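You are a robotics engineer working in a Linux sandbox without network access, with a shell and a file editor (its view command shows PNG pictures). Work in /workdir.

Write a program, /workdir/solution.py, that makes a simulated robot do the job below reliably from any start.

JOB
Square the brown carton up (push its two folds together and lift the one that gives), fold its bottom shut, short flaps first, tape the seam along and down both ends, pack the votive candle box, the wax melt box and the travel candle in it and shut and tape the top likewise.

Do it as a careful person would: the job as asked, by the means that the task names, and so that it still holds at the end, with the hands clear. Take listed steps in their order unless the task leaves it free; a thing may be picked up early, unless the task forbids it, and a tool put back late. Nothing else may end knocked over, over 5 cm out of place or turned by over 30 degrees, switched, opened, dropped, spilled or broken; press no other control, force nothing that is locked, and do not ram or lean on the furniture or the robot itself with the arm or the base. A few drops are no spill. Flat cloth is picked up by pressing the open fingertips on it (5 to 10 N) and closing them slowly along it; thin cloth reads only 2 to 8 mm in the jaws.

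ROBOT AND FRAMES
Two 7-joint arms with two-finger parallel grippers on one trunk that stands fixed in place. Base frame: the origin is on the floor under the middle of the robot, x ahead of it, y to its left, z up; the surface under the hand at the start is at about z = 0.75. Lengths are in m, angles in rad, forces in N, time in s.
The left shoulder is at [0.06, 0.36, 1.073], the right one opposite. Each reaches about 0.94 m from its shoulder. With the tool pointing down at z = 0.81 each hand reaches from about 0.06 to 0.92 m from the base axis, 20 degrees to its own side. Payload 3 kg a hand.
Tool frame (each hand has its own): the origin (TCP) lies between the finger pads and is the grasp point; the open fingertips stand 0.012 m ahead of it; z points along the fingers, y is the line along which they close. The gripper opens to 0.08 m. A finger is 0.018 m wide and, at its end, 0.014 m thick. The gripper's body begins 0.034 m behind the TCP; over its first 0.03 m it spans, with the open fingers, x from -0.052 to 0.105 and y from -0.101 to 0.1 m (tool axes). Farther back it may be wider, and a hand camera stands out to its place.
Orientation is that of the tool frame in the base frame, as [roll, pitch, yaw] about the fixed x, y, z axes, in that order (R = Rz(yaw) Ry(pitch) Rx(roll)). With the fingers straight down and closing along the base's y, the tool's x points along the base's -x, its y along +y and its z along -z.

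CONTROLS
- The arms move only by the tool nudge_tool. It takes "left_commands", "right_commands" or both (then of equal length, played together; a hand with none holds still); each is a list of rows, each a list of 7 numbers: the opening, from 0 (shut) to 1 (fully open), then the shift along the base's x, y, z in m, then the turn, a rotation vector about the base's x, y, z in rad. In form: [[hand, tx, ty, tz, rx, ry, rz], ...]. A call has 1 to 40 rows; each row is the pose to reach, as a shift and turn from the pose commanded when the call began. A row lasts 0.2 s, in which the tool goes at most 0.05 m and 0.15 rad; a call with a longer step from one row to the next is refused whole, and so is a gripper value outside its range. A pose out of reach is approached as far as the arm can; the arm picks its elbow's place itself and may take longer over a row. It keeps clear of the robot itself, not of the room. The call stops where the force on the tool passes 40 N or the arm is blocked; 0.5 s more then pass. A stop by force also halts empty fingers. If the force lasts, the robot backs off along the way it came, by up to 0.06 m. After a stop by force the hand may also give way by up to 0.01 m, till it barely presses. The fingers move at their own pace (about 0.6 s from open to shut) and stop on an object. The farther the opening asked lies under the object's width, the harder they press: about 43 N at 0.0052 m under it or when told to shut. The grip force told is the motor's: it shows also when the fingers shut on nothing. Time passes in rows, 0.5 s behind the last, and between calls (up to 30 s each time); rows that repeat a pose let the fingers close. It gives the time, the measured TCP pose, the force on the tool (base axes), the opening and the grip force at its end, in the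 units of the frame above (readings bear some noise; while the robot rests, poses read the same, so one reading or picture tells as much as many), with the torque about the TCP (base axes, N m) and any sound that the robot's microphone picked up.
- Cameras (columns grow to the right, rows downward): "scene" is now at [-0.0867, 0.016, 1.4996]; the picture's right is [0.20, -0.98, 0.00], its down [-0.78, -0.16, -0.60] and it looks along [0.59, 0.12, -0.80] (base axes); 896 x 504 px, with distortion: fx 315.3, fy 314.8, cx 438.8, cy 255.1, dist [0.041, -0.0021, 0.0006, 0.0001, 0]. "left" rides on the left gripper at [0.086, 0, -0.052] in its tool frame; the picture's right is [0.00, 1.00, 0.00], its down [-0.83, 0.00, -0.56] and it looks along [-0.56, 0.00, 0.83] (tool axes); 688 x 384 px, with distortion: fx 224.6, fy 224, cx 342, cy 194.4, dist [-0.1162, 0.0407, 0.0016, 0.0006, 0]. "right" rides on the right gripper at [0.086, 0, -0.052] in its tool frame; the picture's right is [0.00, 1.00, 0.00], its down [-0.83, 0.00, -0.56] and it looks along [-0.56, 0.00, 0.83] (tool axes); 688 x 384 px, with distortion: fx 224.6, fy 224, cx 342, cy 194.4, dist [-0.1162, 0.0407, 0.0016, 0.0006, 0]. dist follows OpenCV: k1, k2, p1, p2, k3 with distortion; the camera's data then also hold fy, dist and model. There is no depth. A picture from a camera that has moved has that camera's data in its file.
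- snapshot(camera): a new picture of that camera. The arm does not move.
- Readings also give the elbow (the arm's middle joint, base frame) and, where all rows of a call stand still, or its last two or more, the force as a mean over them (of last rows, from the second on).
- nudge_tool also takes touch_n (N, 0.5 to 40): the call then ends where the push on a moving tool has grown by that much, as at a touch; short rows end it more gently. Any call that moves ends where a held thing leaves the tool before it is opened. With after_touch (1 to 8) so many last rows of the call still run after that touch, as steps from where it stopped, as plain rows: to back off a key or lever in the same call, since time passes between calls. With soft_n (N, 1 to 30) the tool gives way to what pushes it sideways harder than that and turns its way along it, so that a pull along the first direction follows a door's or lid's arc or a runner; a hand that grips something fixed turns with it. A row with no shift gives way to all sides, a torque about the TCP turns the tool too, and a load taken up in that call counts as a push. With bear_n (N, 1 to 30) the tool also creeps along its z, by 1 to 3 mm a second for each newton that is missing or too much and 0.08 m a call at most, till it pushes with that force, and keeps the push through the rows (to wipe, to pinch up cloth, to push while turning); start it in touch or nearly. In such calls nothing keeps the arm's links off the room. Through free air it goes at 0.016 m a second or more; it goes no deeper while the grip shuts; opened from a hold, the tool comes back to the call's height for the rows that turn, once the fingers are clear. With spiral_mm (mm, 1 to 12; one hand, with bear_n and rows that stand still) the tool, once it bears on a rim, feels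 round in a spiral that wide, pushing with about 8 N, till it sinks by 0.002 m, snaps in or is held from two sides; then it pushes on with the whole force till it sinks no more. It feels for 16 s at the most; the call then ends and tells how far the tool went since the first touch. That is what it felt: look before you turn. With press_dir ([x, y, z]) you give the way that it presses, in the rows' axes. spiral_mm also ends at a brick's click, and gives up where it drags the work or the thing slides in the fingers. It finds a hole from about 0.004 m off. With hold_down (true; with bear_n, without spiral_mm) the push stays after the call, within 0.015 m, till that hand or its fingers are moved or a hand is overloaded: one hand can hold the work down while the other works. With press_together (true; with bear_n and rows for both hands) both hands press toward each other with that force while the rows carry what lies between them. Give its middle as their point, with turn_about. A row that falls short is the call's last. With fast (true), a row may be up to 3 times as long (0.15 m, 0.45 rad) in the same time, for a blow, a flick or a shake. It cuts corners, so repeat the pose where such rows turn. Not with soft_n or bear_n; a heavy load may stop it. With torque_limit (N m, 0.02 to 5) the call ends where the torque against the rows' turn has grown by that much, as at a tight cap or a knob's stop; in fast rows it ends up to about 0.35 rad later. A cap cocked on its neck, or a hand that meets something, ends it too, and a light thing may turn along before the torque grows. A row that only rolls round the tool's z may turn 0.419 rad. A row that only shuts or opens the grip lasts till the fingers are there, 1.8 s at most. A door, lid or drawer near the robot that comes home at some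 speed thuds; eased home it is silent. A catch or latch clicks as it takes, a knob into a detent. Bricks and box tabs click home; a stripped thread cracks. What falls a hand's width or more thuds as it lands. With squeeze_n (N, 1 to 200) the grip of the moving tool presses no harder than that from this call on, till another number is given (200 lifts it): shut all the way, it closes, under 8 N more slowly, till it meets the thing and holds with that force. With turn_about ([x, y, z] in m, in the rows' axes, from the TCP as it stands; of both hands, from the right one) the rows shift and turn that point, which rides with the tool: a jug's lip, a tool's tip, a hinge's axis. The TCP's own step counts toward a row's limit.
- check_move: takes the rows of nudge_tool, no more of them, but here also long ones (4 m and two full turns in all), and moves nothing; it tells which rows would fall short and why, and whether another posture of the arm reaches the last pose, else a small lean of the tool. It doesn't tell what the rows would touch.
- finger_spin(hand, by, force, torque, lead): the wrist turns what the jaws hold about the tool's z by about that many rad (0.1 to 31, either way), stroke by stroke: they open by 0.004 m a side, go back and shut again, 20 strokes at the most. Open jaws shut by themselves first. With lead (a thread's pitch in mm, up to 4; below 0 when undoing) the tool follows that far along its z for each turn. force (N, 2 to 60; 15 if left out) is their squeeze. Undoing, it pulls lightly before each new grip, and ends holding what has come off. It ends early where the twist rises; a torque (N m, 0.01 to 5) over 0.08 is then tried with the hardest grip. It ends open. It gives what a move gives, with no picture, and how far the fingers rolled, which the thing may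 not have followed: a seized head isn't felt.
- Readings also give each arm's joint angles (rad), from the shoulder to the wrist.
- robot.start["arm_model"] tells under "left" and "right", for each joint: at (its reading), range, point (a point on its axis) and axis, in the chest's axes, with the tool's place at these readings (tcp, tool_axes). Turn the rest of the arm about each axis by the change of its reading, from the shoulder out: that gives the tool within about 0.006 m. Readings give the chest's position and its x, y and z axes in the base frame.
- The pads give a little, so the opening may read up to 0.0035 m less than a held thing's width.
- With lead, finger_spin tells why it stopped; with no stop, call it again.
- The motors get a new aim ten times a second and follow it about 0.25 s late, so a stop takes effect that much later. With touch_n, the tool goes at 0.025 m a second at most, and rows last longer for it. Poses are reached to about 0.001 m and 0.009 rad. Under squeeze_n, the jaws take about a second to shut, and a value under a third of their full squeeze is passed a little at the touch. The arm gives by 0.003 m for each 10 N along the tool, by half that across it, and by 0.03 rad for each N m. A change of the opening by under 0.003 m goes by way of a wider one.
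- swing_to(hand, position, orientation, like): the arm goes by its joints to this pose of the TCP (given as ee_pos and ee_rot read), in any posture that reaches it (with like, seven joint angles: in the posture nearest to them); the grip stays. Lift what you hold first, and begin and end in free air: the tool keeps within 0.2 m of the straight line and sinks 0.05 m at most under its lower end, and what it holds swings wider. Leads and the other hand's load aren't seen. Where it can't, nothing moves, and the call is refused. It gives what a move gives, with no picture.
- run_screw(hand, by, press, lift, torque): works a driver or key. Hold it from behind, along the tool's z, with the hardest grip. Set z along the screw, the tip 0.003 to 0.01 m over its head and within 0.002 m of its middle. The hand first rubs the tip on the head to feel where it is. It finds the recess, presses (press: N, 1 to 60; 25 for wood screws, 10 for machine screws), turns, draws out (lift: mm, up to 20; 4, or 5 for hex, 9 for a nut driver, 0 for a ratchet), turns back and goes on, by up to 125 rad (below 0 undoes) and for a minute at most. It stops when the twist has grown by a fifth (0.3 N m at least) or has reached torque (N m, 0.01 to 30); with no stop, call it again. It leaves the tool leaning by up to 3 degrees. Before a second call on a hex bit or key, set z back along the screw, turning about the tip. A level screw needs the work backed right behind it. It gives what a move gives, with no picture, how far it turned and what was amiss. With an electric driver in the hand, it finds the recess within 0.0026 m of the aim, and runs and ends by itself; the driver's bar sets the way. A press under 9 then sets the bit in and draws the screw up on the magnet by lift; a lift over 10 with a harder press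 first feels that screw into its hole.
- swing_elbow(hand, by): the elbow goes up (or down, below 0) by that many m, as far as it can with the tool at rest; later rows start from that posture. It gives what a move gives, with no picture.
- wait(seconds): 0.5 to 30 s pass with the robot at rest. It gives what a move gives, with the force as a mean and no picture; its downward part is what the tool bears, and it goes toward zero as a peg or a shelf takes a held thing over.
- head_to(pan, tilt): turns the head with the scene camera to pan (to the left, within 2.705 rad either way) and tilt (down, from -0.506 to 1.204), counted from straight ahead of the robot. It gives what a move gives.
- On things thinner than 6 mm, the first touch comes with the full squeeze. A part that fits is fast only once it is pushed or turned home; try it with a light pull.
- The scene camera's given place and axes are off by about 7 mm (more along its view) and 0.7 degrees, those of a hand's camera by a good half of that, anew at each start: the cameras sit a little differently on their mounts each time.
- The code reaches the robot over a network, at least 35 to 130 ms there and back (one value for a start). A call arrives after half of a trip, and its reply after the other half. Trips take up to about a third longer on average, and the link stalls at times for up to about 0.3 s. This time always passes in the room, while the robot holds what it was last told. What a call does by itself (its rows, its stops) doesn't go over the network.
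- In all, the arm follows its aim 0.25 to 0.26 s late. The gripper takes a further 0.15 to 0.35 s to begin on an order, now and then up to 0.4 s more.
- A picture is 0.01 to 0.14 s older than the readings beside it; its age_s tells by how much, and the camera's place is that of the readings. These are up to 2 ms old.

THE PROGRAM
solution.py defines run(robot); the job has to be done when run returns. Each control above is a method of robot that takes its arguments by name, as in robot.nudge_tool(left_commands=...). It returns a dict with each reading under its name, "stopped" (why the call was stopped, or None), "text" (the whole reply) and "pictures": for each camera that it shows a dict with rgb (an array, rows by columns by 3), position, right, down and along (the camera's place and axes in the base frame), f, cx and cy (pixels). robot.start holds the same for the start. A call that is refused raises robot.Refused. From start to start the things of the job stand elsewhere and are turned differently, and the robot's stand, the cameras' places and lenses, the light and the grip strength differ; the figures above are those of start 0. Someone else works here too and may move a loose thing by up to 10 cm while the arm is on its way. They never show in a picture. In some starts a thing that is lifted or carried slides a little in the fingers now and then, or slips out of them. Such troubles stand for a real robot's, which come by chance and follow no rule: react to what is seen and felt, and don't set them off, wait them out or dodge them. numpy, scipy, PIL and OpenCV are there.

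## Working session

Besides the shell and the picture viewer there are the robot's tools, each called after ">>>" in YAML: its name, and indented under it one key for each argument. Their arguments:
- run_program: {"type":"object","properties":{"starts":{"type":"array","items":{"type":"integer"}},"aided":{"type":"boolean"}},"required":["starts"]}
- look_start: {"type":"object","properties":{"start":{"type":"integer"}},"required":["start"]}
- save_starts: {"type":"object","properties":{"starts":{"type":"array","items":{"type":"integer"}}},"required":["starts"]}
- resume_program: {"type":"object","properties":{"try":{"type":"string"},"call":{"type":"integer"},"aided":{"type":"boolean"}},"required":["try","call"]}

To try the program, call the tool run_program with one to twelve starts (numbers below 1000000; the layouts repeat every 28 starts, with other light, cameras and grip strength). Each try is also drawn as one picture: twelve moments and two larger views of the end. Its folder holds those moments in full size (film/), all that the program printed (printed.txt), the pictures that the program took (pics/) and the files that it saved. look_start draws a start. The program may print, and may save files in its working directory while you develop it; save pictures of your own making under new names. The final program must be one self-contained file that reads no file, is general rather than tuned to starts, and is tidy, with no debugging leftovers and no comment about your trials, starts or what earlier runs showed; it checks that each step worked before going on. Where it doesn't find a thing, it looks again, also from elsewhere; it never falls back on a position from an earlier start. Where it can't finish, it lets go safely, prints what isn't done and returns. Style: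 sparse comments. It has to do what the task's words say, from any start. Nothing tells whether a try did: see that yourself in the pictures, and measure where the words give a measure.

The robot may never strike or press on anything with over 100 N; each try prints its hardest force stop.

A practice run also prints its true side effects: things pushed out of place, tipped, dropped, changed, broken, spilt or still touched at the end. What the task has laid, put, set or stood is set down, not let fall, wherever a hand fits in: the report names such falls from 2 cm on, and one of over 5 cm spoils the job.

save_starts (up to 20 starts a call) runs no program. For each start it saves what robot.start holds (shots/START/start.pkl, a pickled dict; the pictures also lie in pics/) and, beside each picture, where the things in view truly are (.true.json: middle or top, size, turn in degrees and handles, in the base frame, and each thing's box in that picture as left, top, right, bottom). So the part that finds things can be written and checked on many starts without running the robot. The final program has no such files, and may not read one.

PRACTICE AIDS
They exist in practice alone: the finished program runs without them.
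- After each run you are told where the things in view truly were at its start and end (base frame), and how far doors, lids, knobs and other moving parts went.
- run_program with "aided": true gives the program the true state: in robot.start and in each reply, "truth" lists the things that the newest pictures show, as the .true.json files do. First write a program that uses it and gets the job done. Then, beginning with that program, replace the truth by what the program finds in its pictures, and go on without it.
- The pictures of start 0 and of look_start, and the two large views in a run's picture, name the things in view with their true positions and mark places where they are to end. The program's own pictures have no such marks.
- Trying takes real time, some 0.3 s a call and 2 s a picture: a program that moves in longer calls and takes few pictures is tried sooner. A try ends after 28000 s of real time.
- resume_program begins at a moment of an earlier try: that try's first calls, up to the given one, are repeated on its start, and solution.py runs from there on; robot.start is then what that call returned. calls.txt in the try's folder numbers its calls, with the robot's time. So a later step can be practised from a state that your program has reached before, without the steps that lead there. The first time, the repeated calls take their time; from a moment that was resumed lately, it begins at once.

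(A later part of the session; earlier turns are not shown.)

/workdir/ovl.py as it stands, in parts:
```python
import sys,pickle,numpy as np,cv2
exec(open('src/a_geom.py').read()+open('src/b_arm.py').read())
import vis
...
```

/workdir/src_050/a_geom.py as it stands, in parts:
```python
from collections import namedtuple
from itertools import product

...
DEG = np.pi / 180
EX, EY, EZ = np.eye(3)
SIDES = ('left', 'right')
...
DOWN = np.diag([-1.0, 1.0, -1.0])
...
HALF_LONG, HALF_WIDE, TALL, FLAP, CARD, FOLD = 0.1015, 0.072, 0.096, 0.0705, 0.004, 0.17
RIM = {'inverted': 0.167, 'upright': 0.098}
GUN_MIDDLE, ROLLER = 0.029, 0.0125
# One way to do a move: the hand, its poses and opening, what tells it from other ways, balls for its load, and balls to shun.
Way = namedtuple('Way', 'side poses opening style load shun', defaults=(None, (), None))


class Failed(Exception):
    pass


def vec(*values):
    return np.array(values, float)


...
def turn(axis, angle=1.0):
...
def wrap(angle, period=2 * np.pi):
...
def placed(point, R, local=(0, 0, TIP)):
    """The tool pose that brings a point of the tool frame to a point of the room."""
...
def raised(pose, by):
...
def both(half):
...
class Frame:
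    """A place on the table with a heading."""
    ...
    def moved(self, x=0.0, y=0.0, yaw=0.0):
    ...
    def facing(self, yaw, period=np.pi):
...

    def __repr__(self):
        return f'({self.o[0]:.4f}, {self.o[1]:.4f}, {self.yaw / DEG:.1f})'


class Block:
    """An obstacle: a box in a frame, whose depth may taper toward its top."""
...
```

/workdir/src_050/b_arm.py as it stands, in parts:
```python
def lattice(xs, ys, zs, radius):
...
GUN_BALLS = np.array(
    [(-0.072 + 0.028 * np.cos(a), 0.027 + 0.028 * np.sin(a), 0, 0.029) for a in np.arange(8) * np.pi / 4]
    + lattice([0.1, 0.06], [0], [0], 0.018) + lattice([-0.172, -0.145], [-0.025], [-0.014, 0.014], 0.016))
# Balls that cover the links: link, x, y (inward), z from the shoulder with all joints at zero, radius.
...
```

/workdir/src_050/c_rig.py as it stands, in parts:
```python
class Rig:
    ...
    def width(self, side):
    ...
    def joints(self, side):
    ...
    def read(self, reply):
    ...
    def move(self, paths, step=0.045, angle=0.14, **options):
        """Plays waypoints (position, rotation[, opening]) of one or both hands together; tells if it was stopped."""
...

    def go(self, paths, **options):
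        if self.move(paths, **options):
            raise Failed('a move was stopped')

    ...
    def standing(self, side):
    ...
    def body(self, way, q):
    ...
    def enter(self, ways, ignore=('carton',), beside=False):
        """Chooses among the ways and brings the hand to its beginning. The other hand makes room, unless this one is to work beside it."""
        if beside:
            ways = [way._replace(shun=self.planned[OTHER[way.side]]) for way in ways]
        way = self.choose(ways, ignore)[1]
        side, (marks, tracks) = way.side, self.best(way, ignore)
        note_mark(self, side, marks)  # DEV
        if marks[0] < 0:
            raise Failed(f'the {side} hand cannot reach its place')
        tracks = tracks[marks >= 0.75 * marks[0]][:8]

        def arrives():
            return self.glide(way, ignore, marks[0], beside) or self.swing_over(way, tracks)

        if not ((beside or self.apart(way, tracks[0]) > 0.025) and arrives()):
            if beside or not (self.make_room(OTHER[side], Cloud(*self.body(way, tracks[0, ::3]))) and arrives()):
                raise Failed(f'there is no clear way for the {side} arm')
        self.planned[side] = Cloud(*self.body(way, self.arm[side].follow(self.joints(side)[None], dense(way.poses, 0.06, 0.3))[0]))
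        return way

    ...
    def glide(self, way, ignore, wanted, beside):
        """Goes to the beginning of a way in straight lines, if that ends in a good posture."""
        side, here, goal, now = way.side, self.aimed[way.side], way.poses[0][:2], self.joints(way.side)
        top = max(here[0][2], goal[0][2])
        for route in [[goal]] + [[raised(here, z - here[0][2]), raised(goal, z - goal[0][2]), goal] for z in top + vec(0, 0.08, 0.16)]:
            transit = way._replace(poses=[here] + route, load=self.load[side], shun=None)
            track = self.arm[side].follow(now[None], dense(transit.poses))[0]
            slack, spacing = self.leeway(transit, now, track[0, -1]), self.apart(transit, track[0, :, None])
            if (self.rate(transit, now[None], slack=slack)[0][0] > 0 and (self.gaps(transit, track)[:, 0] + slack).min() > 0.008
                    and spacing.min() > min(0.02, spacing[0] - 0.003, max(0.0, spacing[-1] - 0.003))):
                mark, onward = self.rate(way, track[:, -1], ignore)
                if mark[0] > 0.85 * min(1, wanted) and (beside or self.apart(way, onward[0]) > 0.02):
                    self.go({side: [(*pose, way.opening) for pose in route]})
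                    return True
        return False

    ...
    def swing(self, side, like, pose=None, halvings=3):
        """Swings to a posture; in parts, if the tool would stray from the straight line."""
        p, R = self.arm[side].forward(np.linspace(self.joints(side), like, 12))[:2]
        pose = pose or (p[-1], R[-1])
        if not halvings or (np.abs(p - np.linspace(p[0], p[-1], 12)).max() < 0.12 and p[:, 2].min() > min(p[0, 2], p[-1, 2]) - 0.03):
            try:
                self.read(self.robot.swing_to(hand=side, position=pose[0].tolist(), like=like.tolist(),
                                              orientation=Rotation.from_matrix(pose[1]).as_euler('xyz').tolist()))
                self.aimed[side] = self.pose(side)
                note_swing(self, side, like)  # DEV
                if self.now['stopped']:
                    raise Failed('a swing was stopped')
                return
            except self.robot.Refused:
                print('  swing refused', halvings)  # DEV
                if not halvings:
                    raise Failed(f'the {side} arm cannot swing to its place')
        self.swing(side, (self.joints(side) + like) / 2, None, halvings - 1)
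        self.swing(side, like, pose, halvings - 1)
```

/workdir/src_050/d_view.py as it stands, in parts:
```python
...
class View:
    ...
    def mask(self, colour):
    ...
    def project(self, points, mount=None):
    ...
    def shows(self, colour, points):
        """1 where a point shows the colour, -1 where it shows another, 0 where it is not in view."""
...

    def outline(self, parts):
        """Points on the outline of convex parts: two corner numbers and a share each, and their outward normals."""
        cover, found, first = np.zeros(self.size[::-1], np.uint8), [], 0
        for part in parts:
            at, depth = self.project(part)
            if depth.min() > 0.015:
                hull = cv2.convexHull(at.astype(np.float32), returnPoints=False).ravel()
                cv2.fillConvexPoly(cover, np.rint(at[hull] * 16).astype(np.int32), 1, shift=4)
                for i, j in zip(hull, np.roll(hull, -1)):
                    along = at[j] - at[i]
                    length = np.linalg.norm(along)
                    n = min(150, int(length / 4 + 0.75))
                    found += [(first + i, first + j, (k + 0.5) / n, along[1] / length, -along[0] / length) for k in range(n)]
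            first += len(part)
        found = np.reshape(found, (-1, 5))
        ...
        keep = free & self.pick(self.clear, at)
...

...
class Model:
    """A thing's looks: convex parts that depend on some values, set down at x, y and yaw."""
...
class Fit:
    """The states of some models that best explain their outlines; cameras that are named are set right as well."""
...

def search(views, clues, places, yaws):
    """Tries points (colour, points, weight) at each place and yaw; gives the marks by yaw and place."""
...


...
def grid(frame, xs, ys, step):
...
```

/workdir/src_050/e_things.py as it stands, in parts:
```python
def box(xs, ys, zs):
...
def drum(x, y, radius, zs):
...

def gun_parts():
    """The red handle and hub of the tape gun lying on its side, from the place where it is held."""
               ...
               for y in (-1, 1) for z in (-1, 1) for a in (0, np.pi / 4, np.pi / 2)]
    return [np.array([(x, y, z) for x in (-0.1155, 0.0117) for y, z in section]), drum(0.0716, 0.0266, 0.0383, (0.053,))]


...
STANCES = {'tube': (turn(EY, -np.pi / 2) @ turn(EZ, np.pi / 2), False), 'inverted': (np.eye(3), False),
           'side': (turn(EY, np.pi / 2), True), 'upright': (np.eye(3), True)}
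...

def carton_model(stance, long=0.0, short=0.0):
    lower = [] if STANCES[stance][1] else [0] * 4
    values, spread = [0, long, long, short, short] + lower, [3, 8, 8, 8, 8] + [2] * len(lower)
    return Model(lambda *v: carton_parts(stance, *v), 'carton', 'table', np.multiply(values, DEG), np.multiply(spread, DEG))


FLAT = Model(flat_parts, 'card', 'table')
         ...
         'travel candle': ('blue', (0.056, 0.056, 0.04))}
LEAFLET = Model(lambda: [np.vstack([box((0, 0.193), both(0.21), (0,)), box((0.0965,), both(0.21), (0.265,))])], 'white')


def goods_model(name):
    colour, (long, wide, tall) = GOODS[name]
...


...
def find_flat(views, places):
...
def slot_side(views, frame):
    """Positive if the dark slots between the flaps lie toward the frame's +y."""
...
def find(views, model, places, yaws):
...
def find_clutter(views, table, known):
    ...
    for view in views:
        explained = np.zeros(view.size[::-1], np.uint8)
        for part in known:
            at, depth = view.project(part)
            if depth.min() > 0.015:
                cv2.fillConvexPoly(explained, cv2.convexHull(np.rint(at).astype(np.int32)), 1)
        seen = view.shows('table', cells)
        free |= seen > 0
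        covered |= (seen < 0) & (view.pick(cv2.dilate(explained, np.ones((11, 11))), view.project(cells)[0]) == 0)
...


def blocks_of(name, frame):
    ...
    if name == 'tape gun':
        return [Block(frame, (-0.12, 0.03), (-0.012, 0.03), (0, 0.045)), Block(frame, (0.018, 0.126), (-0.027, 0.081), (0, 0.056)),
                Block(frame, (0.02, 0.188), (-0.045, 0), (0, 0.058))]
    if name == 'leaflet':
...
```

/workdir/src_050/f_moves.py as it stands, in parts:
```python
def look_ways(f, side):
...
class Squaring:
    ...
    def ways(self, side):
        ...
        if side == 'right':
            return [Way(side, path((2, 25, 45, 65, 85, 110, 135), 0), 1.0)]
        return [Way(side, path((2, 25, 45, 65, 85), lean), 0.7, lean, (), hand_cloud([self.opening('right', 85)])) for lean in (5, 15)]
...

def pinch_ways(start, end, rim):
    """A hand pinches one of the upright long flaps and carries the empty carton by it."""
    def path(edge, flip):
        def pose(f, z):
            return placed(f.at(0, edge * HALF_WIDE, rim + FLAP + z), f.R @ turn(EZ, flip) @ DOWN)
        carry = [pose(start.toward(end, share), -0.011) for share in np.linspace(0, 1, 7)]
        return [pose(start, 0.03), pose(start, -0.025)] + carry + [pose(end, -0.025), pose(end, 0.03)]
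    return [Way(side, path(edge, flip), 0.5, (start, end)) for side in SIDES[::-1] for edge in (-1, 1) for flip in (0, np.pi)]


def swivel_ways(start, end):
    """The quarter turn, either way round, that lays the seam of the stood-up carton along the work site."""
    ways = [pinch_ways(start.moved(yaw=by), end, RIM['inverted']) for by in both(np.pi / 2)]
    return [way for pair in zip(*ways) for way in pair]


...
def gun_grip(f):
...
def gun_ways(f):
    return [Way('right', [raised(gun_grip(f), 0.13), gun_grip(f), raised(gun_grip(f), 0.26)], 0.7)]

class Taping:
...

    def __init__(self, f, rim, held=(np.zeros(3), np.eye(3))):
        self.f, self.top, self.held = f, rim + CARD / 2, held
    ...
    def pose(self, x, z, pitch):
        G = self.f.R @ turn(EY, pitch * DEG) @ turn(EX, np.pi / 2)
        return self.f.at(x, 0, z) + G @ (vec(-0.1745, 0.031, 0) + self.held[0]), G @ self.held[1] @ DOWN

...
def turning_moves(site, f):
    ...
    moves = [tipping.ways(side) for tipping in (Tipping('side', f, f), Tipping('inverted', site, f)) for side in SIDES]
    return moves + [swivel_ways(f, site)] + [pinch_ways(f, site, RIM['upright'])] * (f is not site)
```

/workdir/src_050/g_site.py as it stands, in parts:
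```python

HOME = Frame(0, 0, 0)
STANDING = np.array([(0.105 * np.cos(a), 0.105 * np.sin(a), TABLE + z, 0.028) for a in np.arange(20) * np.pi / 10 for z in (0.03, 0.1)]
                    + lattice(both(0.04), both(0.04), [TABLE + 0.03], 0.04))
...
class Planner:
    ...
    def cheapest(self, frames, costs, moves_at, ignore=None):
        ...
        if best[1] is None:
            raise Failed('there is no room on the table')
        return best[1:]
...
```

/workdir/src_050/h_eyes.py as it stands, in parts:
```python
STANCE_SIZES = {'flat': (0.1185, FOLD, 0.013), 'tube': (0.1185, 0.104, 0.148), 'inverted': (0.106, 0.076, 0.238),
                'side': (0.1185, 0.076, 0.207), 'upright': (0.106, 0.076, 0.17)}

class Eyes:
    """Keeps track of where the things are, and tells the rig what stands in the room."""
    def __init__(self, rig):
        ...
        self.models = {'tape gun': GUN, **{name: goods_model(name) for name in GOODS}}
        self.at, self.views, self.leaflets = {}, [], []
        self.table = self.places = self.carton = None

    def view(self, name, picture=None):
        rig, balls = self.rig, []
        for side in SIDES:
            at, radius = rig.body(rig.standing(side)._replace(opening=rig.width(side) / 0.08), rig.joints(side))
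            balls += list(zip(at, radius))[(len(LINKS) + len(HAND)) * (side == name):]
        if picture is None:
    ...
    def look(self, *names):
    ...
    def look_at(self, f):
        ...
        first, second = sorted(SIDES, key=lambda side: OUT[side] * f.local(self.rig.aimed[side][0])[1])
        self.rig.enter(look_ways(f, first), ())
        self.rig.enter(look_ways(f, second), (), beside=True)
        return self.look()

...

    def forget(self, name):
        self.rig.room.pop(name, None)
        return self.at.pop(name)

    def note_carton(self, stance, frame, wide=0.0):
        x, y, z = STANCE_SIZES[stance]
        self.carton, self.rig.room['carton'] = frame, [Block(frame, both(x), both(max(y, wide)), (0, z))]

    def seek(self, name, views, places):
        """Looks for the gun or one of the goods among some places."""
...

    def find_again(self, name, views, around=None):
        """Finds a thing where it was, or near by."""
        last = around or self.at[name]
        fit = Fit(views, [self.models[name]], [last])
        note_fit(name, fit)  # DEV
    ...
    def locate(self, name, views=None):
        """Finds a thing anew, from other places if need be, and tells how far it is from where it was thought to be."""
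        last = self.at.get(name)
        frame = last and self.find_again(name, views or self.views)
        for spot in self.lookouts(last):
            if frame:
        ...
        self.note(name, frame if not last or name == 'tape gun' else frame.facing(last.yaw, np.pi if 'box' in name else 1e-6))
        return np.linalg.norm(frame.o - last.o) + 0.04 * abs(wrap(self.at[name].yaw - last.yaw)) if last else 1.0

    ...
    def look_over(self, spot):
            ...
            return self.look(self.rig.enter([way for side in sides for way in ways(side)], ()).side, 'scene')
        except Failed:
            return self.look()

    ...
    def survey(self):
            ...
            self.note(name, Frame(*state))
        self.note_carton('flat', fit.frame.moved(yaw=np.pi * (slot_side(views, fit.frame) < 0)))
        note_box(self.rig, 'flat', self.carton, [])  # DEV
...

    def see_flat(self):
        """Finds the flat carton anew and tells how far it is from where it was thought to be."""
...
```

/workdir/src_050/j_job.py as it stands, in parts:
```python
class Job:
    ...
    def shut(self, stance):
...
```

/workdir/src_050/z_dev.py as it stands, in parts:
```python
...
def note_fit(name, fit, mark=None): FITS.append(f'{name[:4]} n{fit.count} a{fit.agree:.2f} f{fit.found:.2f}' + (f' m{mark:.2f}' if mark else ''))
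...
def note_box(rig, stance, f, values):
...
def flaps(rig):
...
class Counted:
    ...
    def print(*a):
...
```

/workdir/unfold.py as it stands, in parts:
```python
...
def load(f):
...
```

```bash
cd /workdir; cp -r src src_050; cat sim.py dry.py stubs.py dryall.sh off.py | cut -c1-240
```

```text
"""A kinematic stand-in for the robot, to try out the way-finding offline."""
from off import *
class Kin:
    class Refused(Exception): pass
    def __init__(s, rig): s.rig = rig; s.log = []; s.n = 0; s.start = {}
    def reply(s, side, q):
        p, R, _ = s.rig.arm[side].forward(q[None])
        return {side + '_ee_pos': p[0].tolist(), side + '_ee_rot': Rotation.from_matrix(R[0]).as_euler('xyz').tolist(), side + '_joint angles': q.tolist()}
    def nudge_tool(s, **a):
        out = {'text': '', 'stopped': None, 't': s.rig.now['t'] + 1}
        for side in SIDES:
            if side + '_commands' in a:
                p, R = s.rig.aimed[side]
                tr = s.rig.arm[side].follow(s.rig.joints(side)[None], [(p + r[1:4], turn(r[4:]) @ R) for r in a[side + '_commands']])[0]
                out.update(s.reply(side, tr[0, -1])); out[side + '_grip_width'] = a[side + '_commands'][-1][0] * 0.08
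        s.log.append('n'); return out
    def swing_to(s, hand, position, orientation, like):
        s.log.append('S' + hand[0]); q = np.array(like)[None]
        for _ in range(3): q = s.rig.arm[hand].approach(q, (np.array(position), Rotation.from_euler('xyz', orientation).as_matrix()))[0]
        return {'text': '', 'stopped': None, 't': s.rig.now['t'] + 1, **s.reply(hand, q[0])}
    def wait(s, seconds): return {'text': '', 'stopped': None}
"""The whole job on the kinematic stand-in, with vision and forces stubbed: finds planning faults."""
import off, sim, io, contextlib
from sim import *
from t4 import scene
G = vars(off)
def dry(n):
    rig, table, flat, at = scene(n); job = Job(rig.robot); job.rig = rig; rig.robot = K = Kin(rig); job.eyes = eyes = Eyes(rig)
    eyes.table, eyes.at = table, at; eyes.note_carton('flat', flat)
    eyes.survey = lambda: eyes.look_at(Frame(min(flat.o[0], 0.6), np.clip(flat.o[1], -0.3, 0.15), 0))
    eyes.look = lambda *a: []
    eyes.locate = lambda *a, **k: 0.0
    eyes.see_flat = lambda: eyes.look_at(eyes.carton)
    def see_carton(stance, guess, long=0.0, short=0.0):
        eyes.note_carton(stance, guess, HALF_WIDE - FLAP * np.sin(long * DEG)); eyes.look_at(guess); return np.array([0, long, long, short, short])
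    eyes.see_carton = see_carton
    if os.path.exists('stubs.py'): exec(open('stubs.py').read(), G, locals())
    try:
        for name, step in job.steps():
            K.log.append(f' {name}:'); out = io.StringIO()
            try:
                with contextlib.redirect_stdout(out): step()
            finally:
                for l in out.getvalue().split('\n'):
                    if l.startswith(('  ', 'site', 'flat', 'park')): print(f'   {name}', l[:150])
    except Failed as e:
        import traceback; print('   FAILED', name, e, *[f'{f.name}:{f.lineno}' for f in traceback.extract_tb(sys.exc_info()[2])][1:])
        [vars(o).pop(k) for o in (rig, eyes) for k, v in list(vars(o).items()) if callable(v)]; pickle.dump((0, G['_freeze'](job, {})), open(f'/workdir/v/ck_{n}.pkl', 'wb')); return job
    print('   ok, swings', ''.join(K.log).count('S'))
    return job
import os
if __name__ == '__main__':
    for n in map(int, sys.argv[1:]):
        t = time.time(); print('layout', n, flush=True); dry(n); print(f'   {time.time() - t:.0f}s', flush=True)
def _stubs(job):
    rig, eyes = job.rig, job.eyes
    import sys
    def caller(k=2): return sys._getframe(k)
    def width(side):
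        f = caller()
        if f.f_code.co_name == 'pick': return f.f_locals['goods'].wide
        return {'take_gun': 0.022, 'carry_by_flap': 0.003}.get(f.f_code.co_name, rig.now[side + '_grip_width'])
    rig.width = width
    def force(side):
        f = caller(); f = f.f_back if f.f_code.co_name == '<listcomp>' else f
        return OUT[side] * 8 * f.f_locals['f'].y if f.f_code.co_name == 'tip' else np.zeros(3)
    rig.force = force
    def bear(ways, force, most, give=0, rest=0):
        by = {'square': 0.003, 'tape': 0.004}.get(caller().f_code.co_name, 0.005)
        rig.go({s: [rig.shifted(s, w * by)] for s, w in ways.items()}); return dict.fromkeys(ways, by)
    rig.bear = bear
    read = rig.read
    def hearing(reply): read(reply); rig.heard += ' rip snap'
    rig.read = hearing
_stubs(job)
#!/bin/bash
cd /workdir; printf '%s\n' "$@" | OMP_NUM_THREADS=1 xargs -P2 -I{} sh -c 'python3 dry.py {} > v/dry_{}.txt 2>&1'
for n in "$@"; do grep -v "plan site\|lay flat" v/dry_$n.txt | cut -c1-170 | tr -s ' '; done
import pickle, glob, json, sys, time
src = ''.join(open(f).read() for f in sorted(glob.glob('/workdir/src/[a-y]_*.py'))) + open('/workdir/src/z_dev.py').read()
exec(src)
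class Fake:
    def __init__(s, n):
        s.start = pickle.load(open(f'/workdir/shots/{n}/start.pkl', 'rb'))
def fake(n): return Rig(Fake(n))
def ck(t, step): return restore(open(f'/workdir/runs/{t}/ck_{step}.pkl' if t != 'dry' else f'/workdir/v/ck_{step}.pkl', 'rb').read(), type('R', (), {'start': pickle.load(open('/workdir/shots/0/start.pkl', 'rb'))})())
def closest(rig, ql, qr, n=4):
    (a, ra), (b, rb) = rig.body(rig.standing('left'), ql), rig.body(rig.standing('right'), qr)
    D = np.linalg.norm(a[:, None] - b, axis=-1) - ra[:, None] - rb
    name = lambda i: f'link{i}' if i < len(LINKS) else f'hand{i - len(LINKS)}'
    return [(name(i), name(j), round(D[i, j], 3)) for i, j in zip(*np.unravel_index(np.argsort(D.ravel())[:n], D.shape))]
```

```bash
cd /workdir; python3 - <<'E'
def sub(path, *pairs):
    s = open(path).read()
    for a, b in pairs:
        assert s.count(a) == 1, (path, s.count(a), a)
        s = s.replace(a, b)
    open(path, 'w').write(s)

sub('src/a_geom.py',
 ("from collections import namedtuple", "from collections import Counter, namedtuple"),
 ('''defaults=(None, (), None))
''', '''defaults=(None, (), None))
# How the carton stands, where, and the angles of its upper flaps (left, right, far, near) in degrees: 0 upright, 90 shut.
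Sight = namedtuple('Sight', 'stance frame flaps', defaults=((0, 0, 0, 0),))
'''),
 ('''class Failed(Exception):
    pass
''', '''class Failed(Exception):
    pass


class Unreachable(Failed):
    pass
'''),
 ('''    def __repr__(self):
        return f'({self.o[0]:.4f}, {self.o[1]:.4f}, {self.yaw / DEG:.1f})'
''', '''    def off(self, other, lever=0.1):
        return np.linalg.norm(self.o - other.o) + lever * abs(wrap(self.yaw - other.yaw))

    def __repr__(self):  # DEV
        return f'({self.o[0]:.4f}, {self.o[1]:.4f}, {self.yaw / DEG:.1f})'  # DEV


HOME = Frame(0, 0, 0)
'''))
sub('src/g_site.py', ("HOME = Frame(0, 0, 0)\n", "\n"), ("raise Failed('there is no room on the table')", "raise Unreachable('there is no room on the table')"))
sub('src/b_arm.py',
 ('''[(-0.072 + 0.028 * np.cos(a)''', '''[(-0.065 + 0.028 * np.cos(a)'''),
 ('''lattice([0.1, 0.06], [0], [0], 0.018) + lattice([-0.172, -0.145]''', '''lattice([0.107, 0.065], [0], [0], 0.018) + lattice([-0.165, -0.138]'''))
sub('src/c_rig.py',
 ("raise Failed(f'the {side} hand cannot reach its place')", "raise Unreachable(f'the {side} hand cannot reach its place')"),
 ("raise Failed(f'there is no clear way for the {side} arm')", "raise Unreachable(f'there is no clear way for the {side} arm')"),
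 ("raise Failed(f'the {side} arm cannot swing to its place')", "raise Unreachable(f'the {side} arm cannot swing to its place')"),
 ("raise Failed('a move was stopped')", "raise Failed(self.now['stopped'] or 'a hand fell short of its place')"),
 ("self.go({side: [(*pose, way.opening) for pose in route]})", "self.go({side: [(*pose, way.opening) for pose in route]}, *(0.022, 0.08) * bool(self.load[side]))"),
 ("def go(self, paths, **options):\n        if self.move(paths, **options):", "def go(self, paths, step=0.045, angle=0.14):\n        if self.move(paths, step, angle):"))
sub('src/d_view.py',
 ('''    def outline(self, parts):''', '''    def cover(self, parts, margin=0.0):
        """The pixels that convex parts fill, but for a margin in metres."""
        cover, nearest = np.zeros(self.size[::-1], np.uint8), 9.0
        for part in parts:
            at, depth = self.project(part)
            if depth.min() > 0.015:
                cv2.fillConvexPoly(cover, cv2.convexHull(np.rint(at).astype(np.int32)), 1)
                nearest = min(nearest, depth.mean())
        return cv2.erode(cover, np.ones((2 * int(self.focal[0] * margin / nearest + 0.99) + 1,) * 2))

    def outline(self, parts):'''),
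 ('''def search(views''', '''def vacant(views, parts, margin):
    """The share of where the parts should be that shows the bare table."""
    covers = [(view.cover(parts, margin) > 0) & view.clear for view in views]
    return max([0.0] + [view.mask('table')[cover].sum() / (cover.sum() + 60) for view, cover in zip(views, covers)])


def search(views'''))
sub('src/e_things.py',
 ("for x in (-0.1155, 0.0117) for y, z in section]), drum(0.0716,", "for x in (rear, 0.0047) for y, z in section]), drum(0.0646,"),
 ("def gun_parts():", "def gun_parts(rear=-0.1225):"),
 ('''def carton_model(stance, long=0.0, short=0.0):
    lower = [] if STANCES[stance][1] else [0] * 4
    values, spread = [0, long, long, short, short] + lower, [3, 8, 8, 8, 8] + [2] * len(lower)
''', '''def carton_model(stance, flaps):
    if stance == 'flat':
        return FLAT
    lower = [] if STANCES[stance][1] else [0] * 4
    values, spread = [0, *flaps] + lower, [3, 8, 8, 8, 8] + [2] * len(lower)
'''),
 ('''def goods_model(name):''', '''def held_gun_model(tool, pivot):
    """The gun's handle before the hand's camera: where the hand is on it (x, y, z) and how it is turned there (y, z)."""
    def parts(x, y, z, pitch, yaw):
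        R = tool[1] @ DOWN @ turn(vec(0, -pitch, -yaw))
        return [tool[0] - HOME.o + (gun_parts(-0.075)[0] - vec(x, y, GUN_MIDDLE + z)) @ R.T]
    model = Model(parts, 'red', None, (0, 0, 0, pivot, 0), (0.006, 0.003, 0.003, 0.15, 0.02))
    model.play = (1e-6,) * 3
    return model


def goods_model(name):'''),
 ('''        explained = np.zeros(view.size[::-1], np.uint8)
        for part in known:
            at, depth = view.project(part)
            if depth.min() > 0.015:
                cv2.fillConvexPoly(explained, cv2.convexHull(np.rint(at).astype(np.int32)), 1)
        seen = view.shows('table', cells)
''', '''        seen, explained = view.shows('table', cells), view.cover(known)
'''),
 ('''[Block(frame, (-0.12, 0.03), (-0.012, 0.03), (0, 0.045)), Block(frame, (0.018, 0.126), (-0.027, 0.081), (0, 0.056)),
                Block(frame, (0.02, 0.188), (-0.045, 0), (0, 0.058))]''',
  '''[Block(frame, (-0.127, 0.023), (-0.012, 0.03), (0, 0.045)), Block(frame, (0.011, 0.119), (-0.027, 0.081), (0, 0.056)),
                Block(frame, (0.013, 0.181), (-0.045, 0), (0, 0.058))]'''),
 ("LEAFLET = Model(lambda: [np.vstack([box((0, 0.193), both(0.21), (0,)), box((0.0965,), both(0.21), (0.265,))])], 'white')\n", ""))
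sub('src/f_moves.py',
 ("path((2, 25, 45, 65, 85, 110, 135), 0)", "path((2, 25, 45, 65, 85, 110, 141), 0)"),
 ('''def pinch_ways(start, end, rim):
    """A hand pinches one of the upright long flaps and carries the empty carton by it."""
    def path(edge, flip):
        def pose(f, z):
            return placed(f.at(0, edge * HALF_WIDE, rim + FLAP + z), f.R @ turn(EZ, flip) @ DOWN)
''', '''def pinch_ways(carton, end, rim):
    """A hand pinches one of the upright long flaps and carries the carton by it; a quarter turn may go either way round."""
    def path(start, edge, flip):
        def pose(f, z):
            return placed(f.at(0, edge * HALF_WIDE, rim + FLAP + z), f.R @ turn(EZ, flip) @ DOWN)
'''),
 ('''    return [Way(side, path(edge, flip), 0.5, (start, end)) for side in SIDES[::-1] for edge in (-1, 1) for flip in (0, np.pi)]


def swivel_ways(start, end):
    """The quarter turn, either way round, that lays the seam of the stood-up carton along the work site."""
    ways = [pinch_ways(start.moved(yaw=by), end, RIM['inverted']) for by in both(np.pi / 2)]
    return [way for pair in zip(*ways) for way in pair]
''', '''    starts = [f for f in (carton.moved(yaw=np.pi), carton) if abs(wrap(f.yaw - end.yaw)) < 2]
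    return [Way(side, path(start, edge, flip), 0.5) for side in SIDES[::-1] for edge in (-1, 1) for flip in (0, np.pi) for start in starts]
'''),
 ("[swivel_ways(f, site)]", "[pinch_ways(f.moved(yaw=np.pi / 2), site, RIM['inverted'])]"),
 ('''    return [Way('right', [raised(gun_grip(f), 0.13), gun_grip(f), raised(gun_grip(f), 0.26)], 0.7)]''',
  '''    return [Way('right', [raised(gun_grip(f), 0.13), gun_grip(f), raised(gun_grip(f), 0.13)], 0.7)]'''),
 ("def __init__(self, f, rim, held=(np.zeros(3), np.eye(3))):", "def __init__(self, f, rim, held=(0, 0, 0, 0)):"),
 ("return self.f.at(x, 0, z) + G @ (vec(-0.1745, 0.031, 0) + self.held[0]), G @ self.held[1] @ DOWN",
  "return self.f.at(x, 0, z) + G @ (vec(-0.1675, 0.031, 0) + self.held[:3]), G @ turn(EY, self.held[3]) @ DOWN"))

s = open('src/h_eyes.py').read()
a = s.index("    def see_flat(self):")
s = s[:a] + '''    def fit_carton(self, views, guess):
        model = carton_model(guess.stance, guess.flaps)
        fit = Fit(views, [model], [guess.frame])
        if fit.found < (0.6 if model is FLAT else 0.3) or fit.agree < 0.72:
            places = grid(guess.frame, both(0.14), both(0.14), 0.012)
            if model is FLAT:
                starts = [find_flat(views, places)[0].facing(guess.frame.yaw)]
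            else:
                starts = [find(views, model, places, [guess.frame.yaw + by * DEG])[0] for by in (0, -20, 20, -45, 45)]
            fit = max([fit] + [Fit(views, [model], [start]) for start in starts], key=lambda fit: fit.count)
        note_fit(guess.stance, fit)  # DEV
        return fit

    def see_carton(self, *guesses):
        """Finds the carton anew, as the one of the guesses that fits best, and notices what else has been moved."""
        self.rig.room['carton'] = [carton_block(guess) for guess in guesses]
        views = self.look_at(guesses[0].frame)
        fit, guess = max(((self.fit_carton(views, guess), guess) for guess in guesses), key=lambda pair: pair[0].count * pair[0].agree)
        if fit.found < 0.25 or fit.agree < 0.6:
            raise Failed('the carton does not stand as it should')
        self.note_carton(Sight(guess.stance, fit.frame, tuple(fit.values[1:5] / DEG) or guess.flaps), fit.values)
        note_box(self.rig, guess.stance, self.carton, fit.values)  # DEV
        for name, model in self.models.items():
            last = self.at.get(name)
            if name in self.rig.room and vacant(views, model.placed([*last.o[:2], last.yaw]), 0.003) > 0.4:
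                self.locate(name, views)

    def check_carton(self, *cameras):
        """A last look before the hands close in; it sounds the alarm once for each place."""
        if not (self.alarm and self.alarm.off(self.carton) < 0.006):
            share = vacant(self.look('scene', *cameras), self.panels, 0.006)
            print(f'  vacant {share:.3f}')  # DEV
            if share > 0.03:
                self.alarm = self.carton
                raise Failed('the carton has been moved')

    def gun_in_hand(self):
        """Where the hand holds the gun and how far that has pivoted, as the hand's camera sees it; None if it does not."""
        view, tool = self.view('right', load=False), self.rig.pose('right')
        fit = max((Fit([view], [held_gun_model(tool, pivot * DEG)], [HOME], reaches=(24, 12, 6, 4)) for pivot in (0, 7, -6, -11)),
                  key=lambda fit: fit.count)
        print('  held', fit.values[:3] * 1000, fit.values[3:] / DEG, fit.count, round(fit.agree, 2))  # DEV
        return fit.values[:4] if fit.count > 50 and fit.agree > 0.7 else None
'''
open('src/h_eyes.py', 'w').write(s)
sub('src/h_eyes.py',
 ('''class Eyes:''', '''def carton_block(sight):
    x, y, z = STANCE_SIZES[sight.stance]
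    if sight.stance in RIM:
        y = max(y, HALF_WIDE - FLAP * np.sin(min(sight.flaps[:2]) * DEG))
    return Block(sight.frame, both(x), both(y), (0, z))


class Eyes:'''),
 ('''        self.at, self.views, self.leaflets = {}, [], []
        self.table = self.places = self.carton = None

    def view(self, name, picture=None):''', '''        self.at, self.views, self.leaflets, self.panels = {}, [], [], []
        self.table = self.places = self.sight = self.carton = self.alarm = None

    def view(self, name, picture=None, load=True):'''),
 ('''            at, radius = rig.body(rig.standing(side)._replace(opening=rig.width(side) / 0.08), rig.joints(side))
''', '''            at, radius = rig.body(Way(side, None, rig.width(side) / 0.08, None, rig.load[side] * load), rig.joints(side))
'''),
 ('''        self.rig.enter(look_ways(f, first), ())
        self.rig.enter(look_ways(f, second), (), beside=True)
        return self.look()''', '''        for side in first, second:
            with suppress(Unreachable):
                self.rig.enter(look_ways(f, side), (), beside=side == second)
        return self.look()'''),
 ('''    def forget(self, name):
        self.rig.room.pop(name, None)
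        return self.at.pop(name)

    def note_carton(self, stance, frame, wide=0.0):
        x, y, z = STANCE_SIZES[stance]
        self.carton, self.rig.room['carton'] = frame, [Block(frame, both(x), both(max(y, wide)), (0, z))]
''', '''    def note_carton(self, sight, values=()):
        self.sight, self.carton, self.rig.room['carton'] = sight, sight.frame, [carton_block(sight)]
        self.panels = carton_model(sight.stance, sight.flaps).placed([*self.carton.o[:2], self.carton.yaw, *values])
        if sight.stance != 'flat':
            self.panels[:1] = self.panels[0][[[0, 1, 2, 3], [4, 5, 6, 7], [0, 1, 4, 5], [2, 3, 6, 7]]]
'''),
 ('''    def find_again(self, name, views, around=None):
        """Finds a thing where it was, or near by."""
        last = around or self.at[name]
''', '''    def find_again(self, name, views):
        """Finds a thing where it was, or near by."""
        last = self.at[name]
'''),
 ("        frame = last and self.find_again(name, views or self.views)\n", "        views = views or self.views\n        frame = (last and self.find_again(name, views)) or self.seek(name, views, self.places)\n"),
 ("return np.linalg.norm(frame.o - last.o) + 0.04 * abs(wrap(self.at[name].yaw - last.yaw)) if last else 1.0", "return self.at[name].off(last, 0.04) if last else 1.0"),
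 ("        except Failed:\n            return self.look()", "        except Unreachable:\n            return self.look()"),
 ("self.note_carton('flat', fit.frame.moved(yaw=np.pi * (slot_side(views, fit.frame) < 0)))", "self.note_carton(Sight('flat', fit.frame.moved(yaw=np.pi * (slot_side(views, fit.frame) < 0))))"))
sub('src/a_geom.py', ("from itertools import product", "from contextlib import suppress\nfrom itertools import product"))
E
```

```text
(no output)
```

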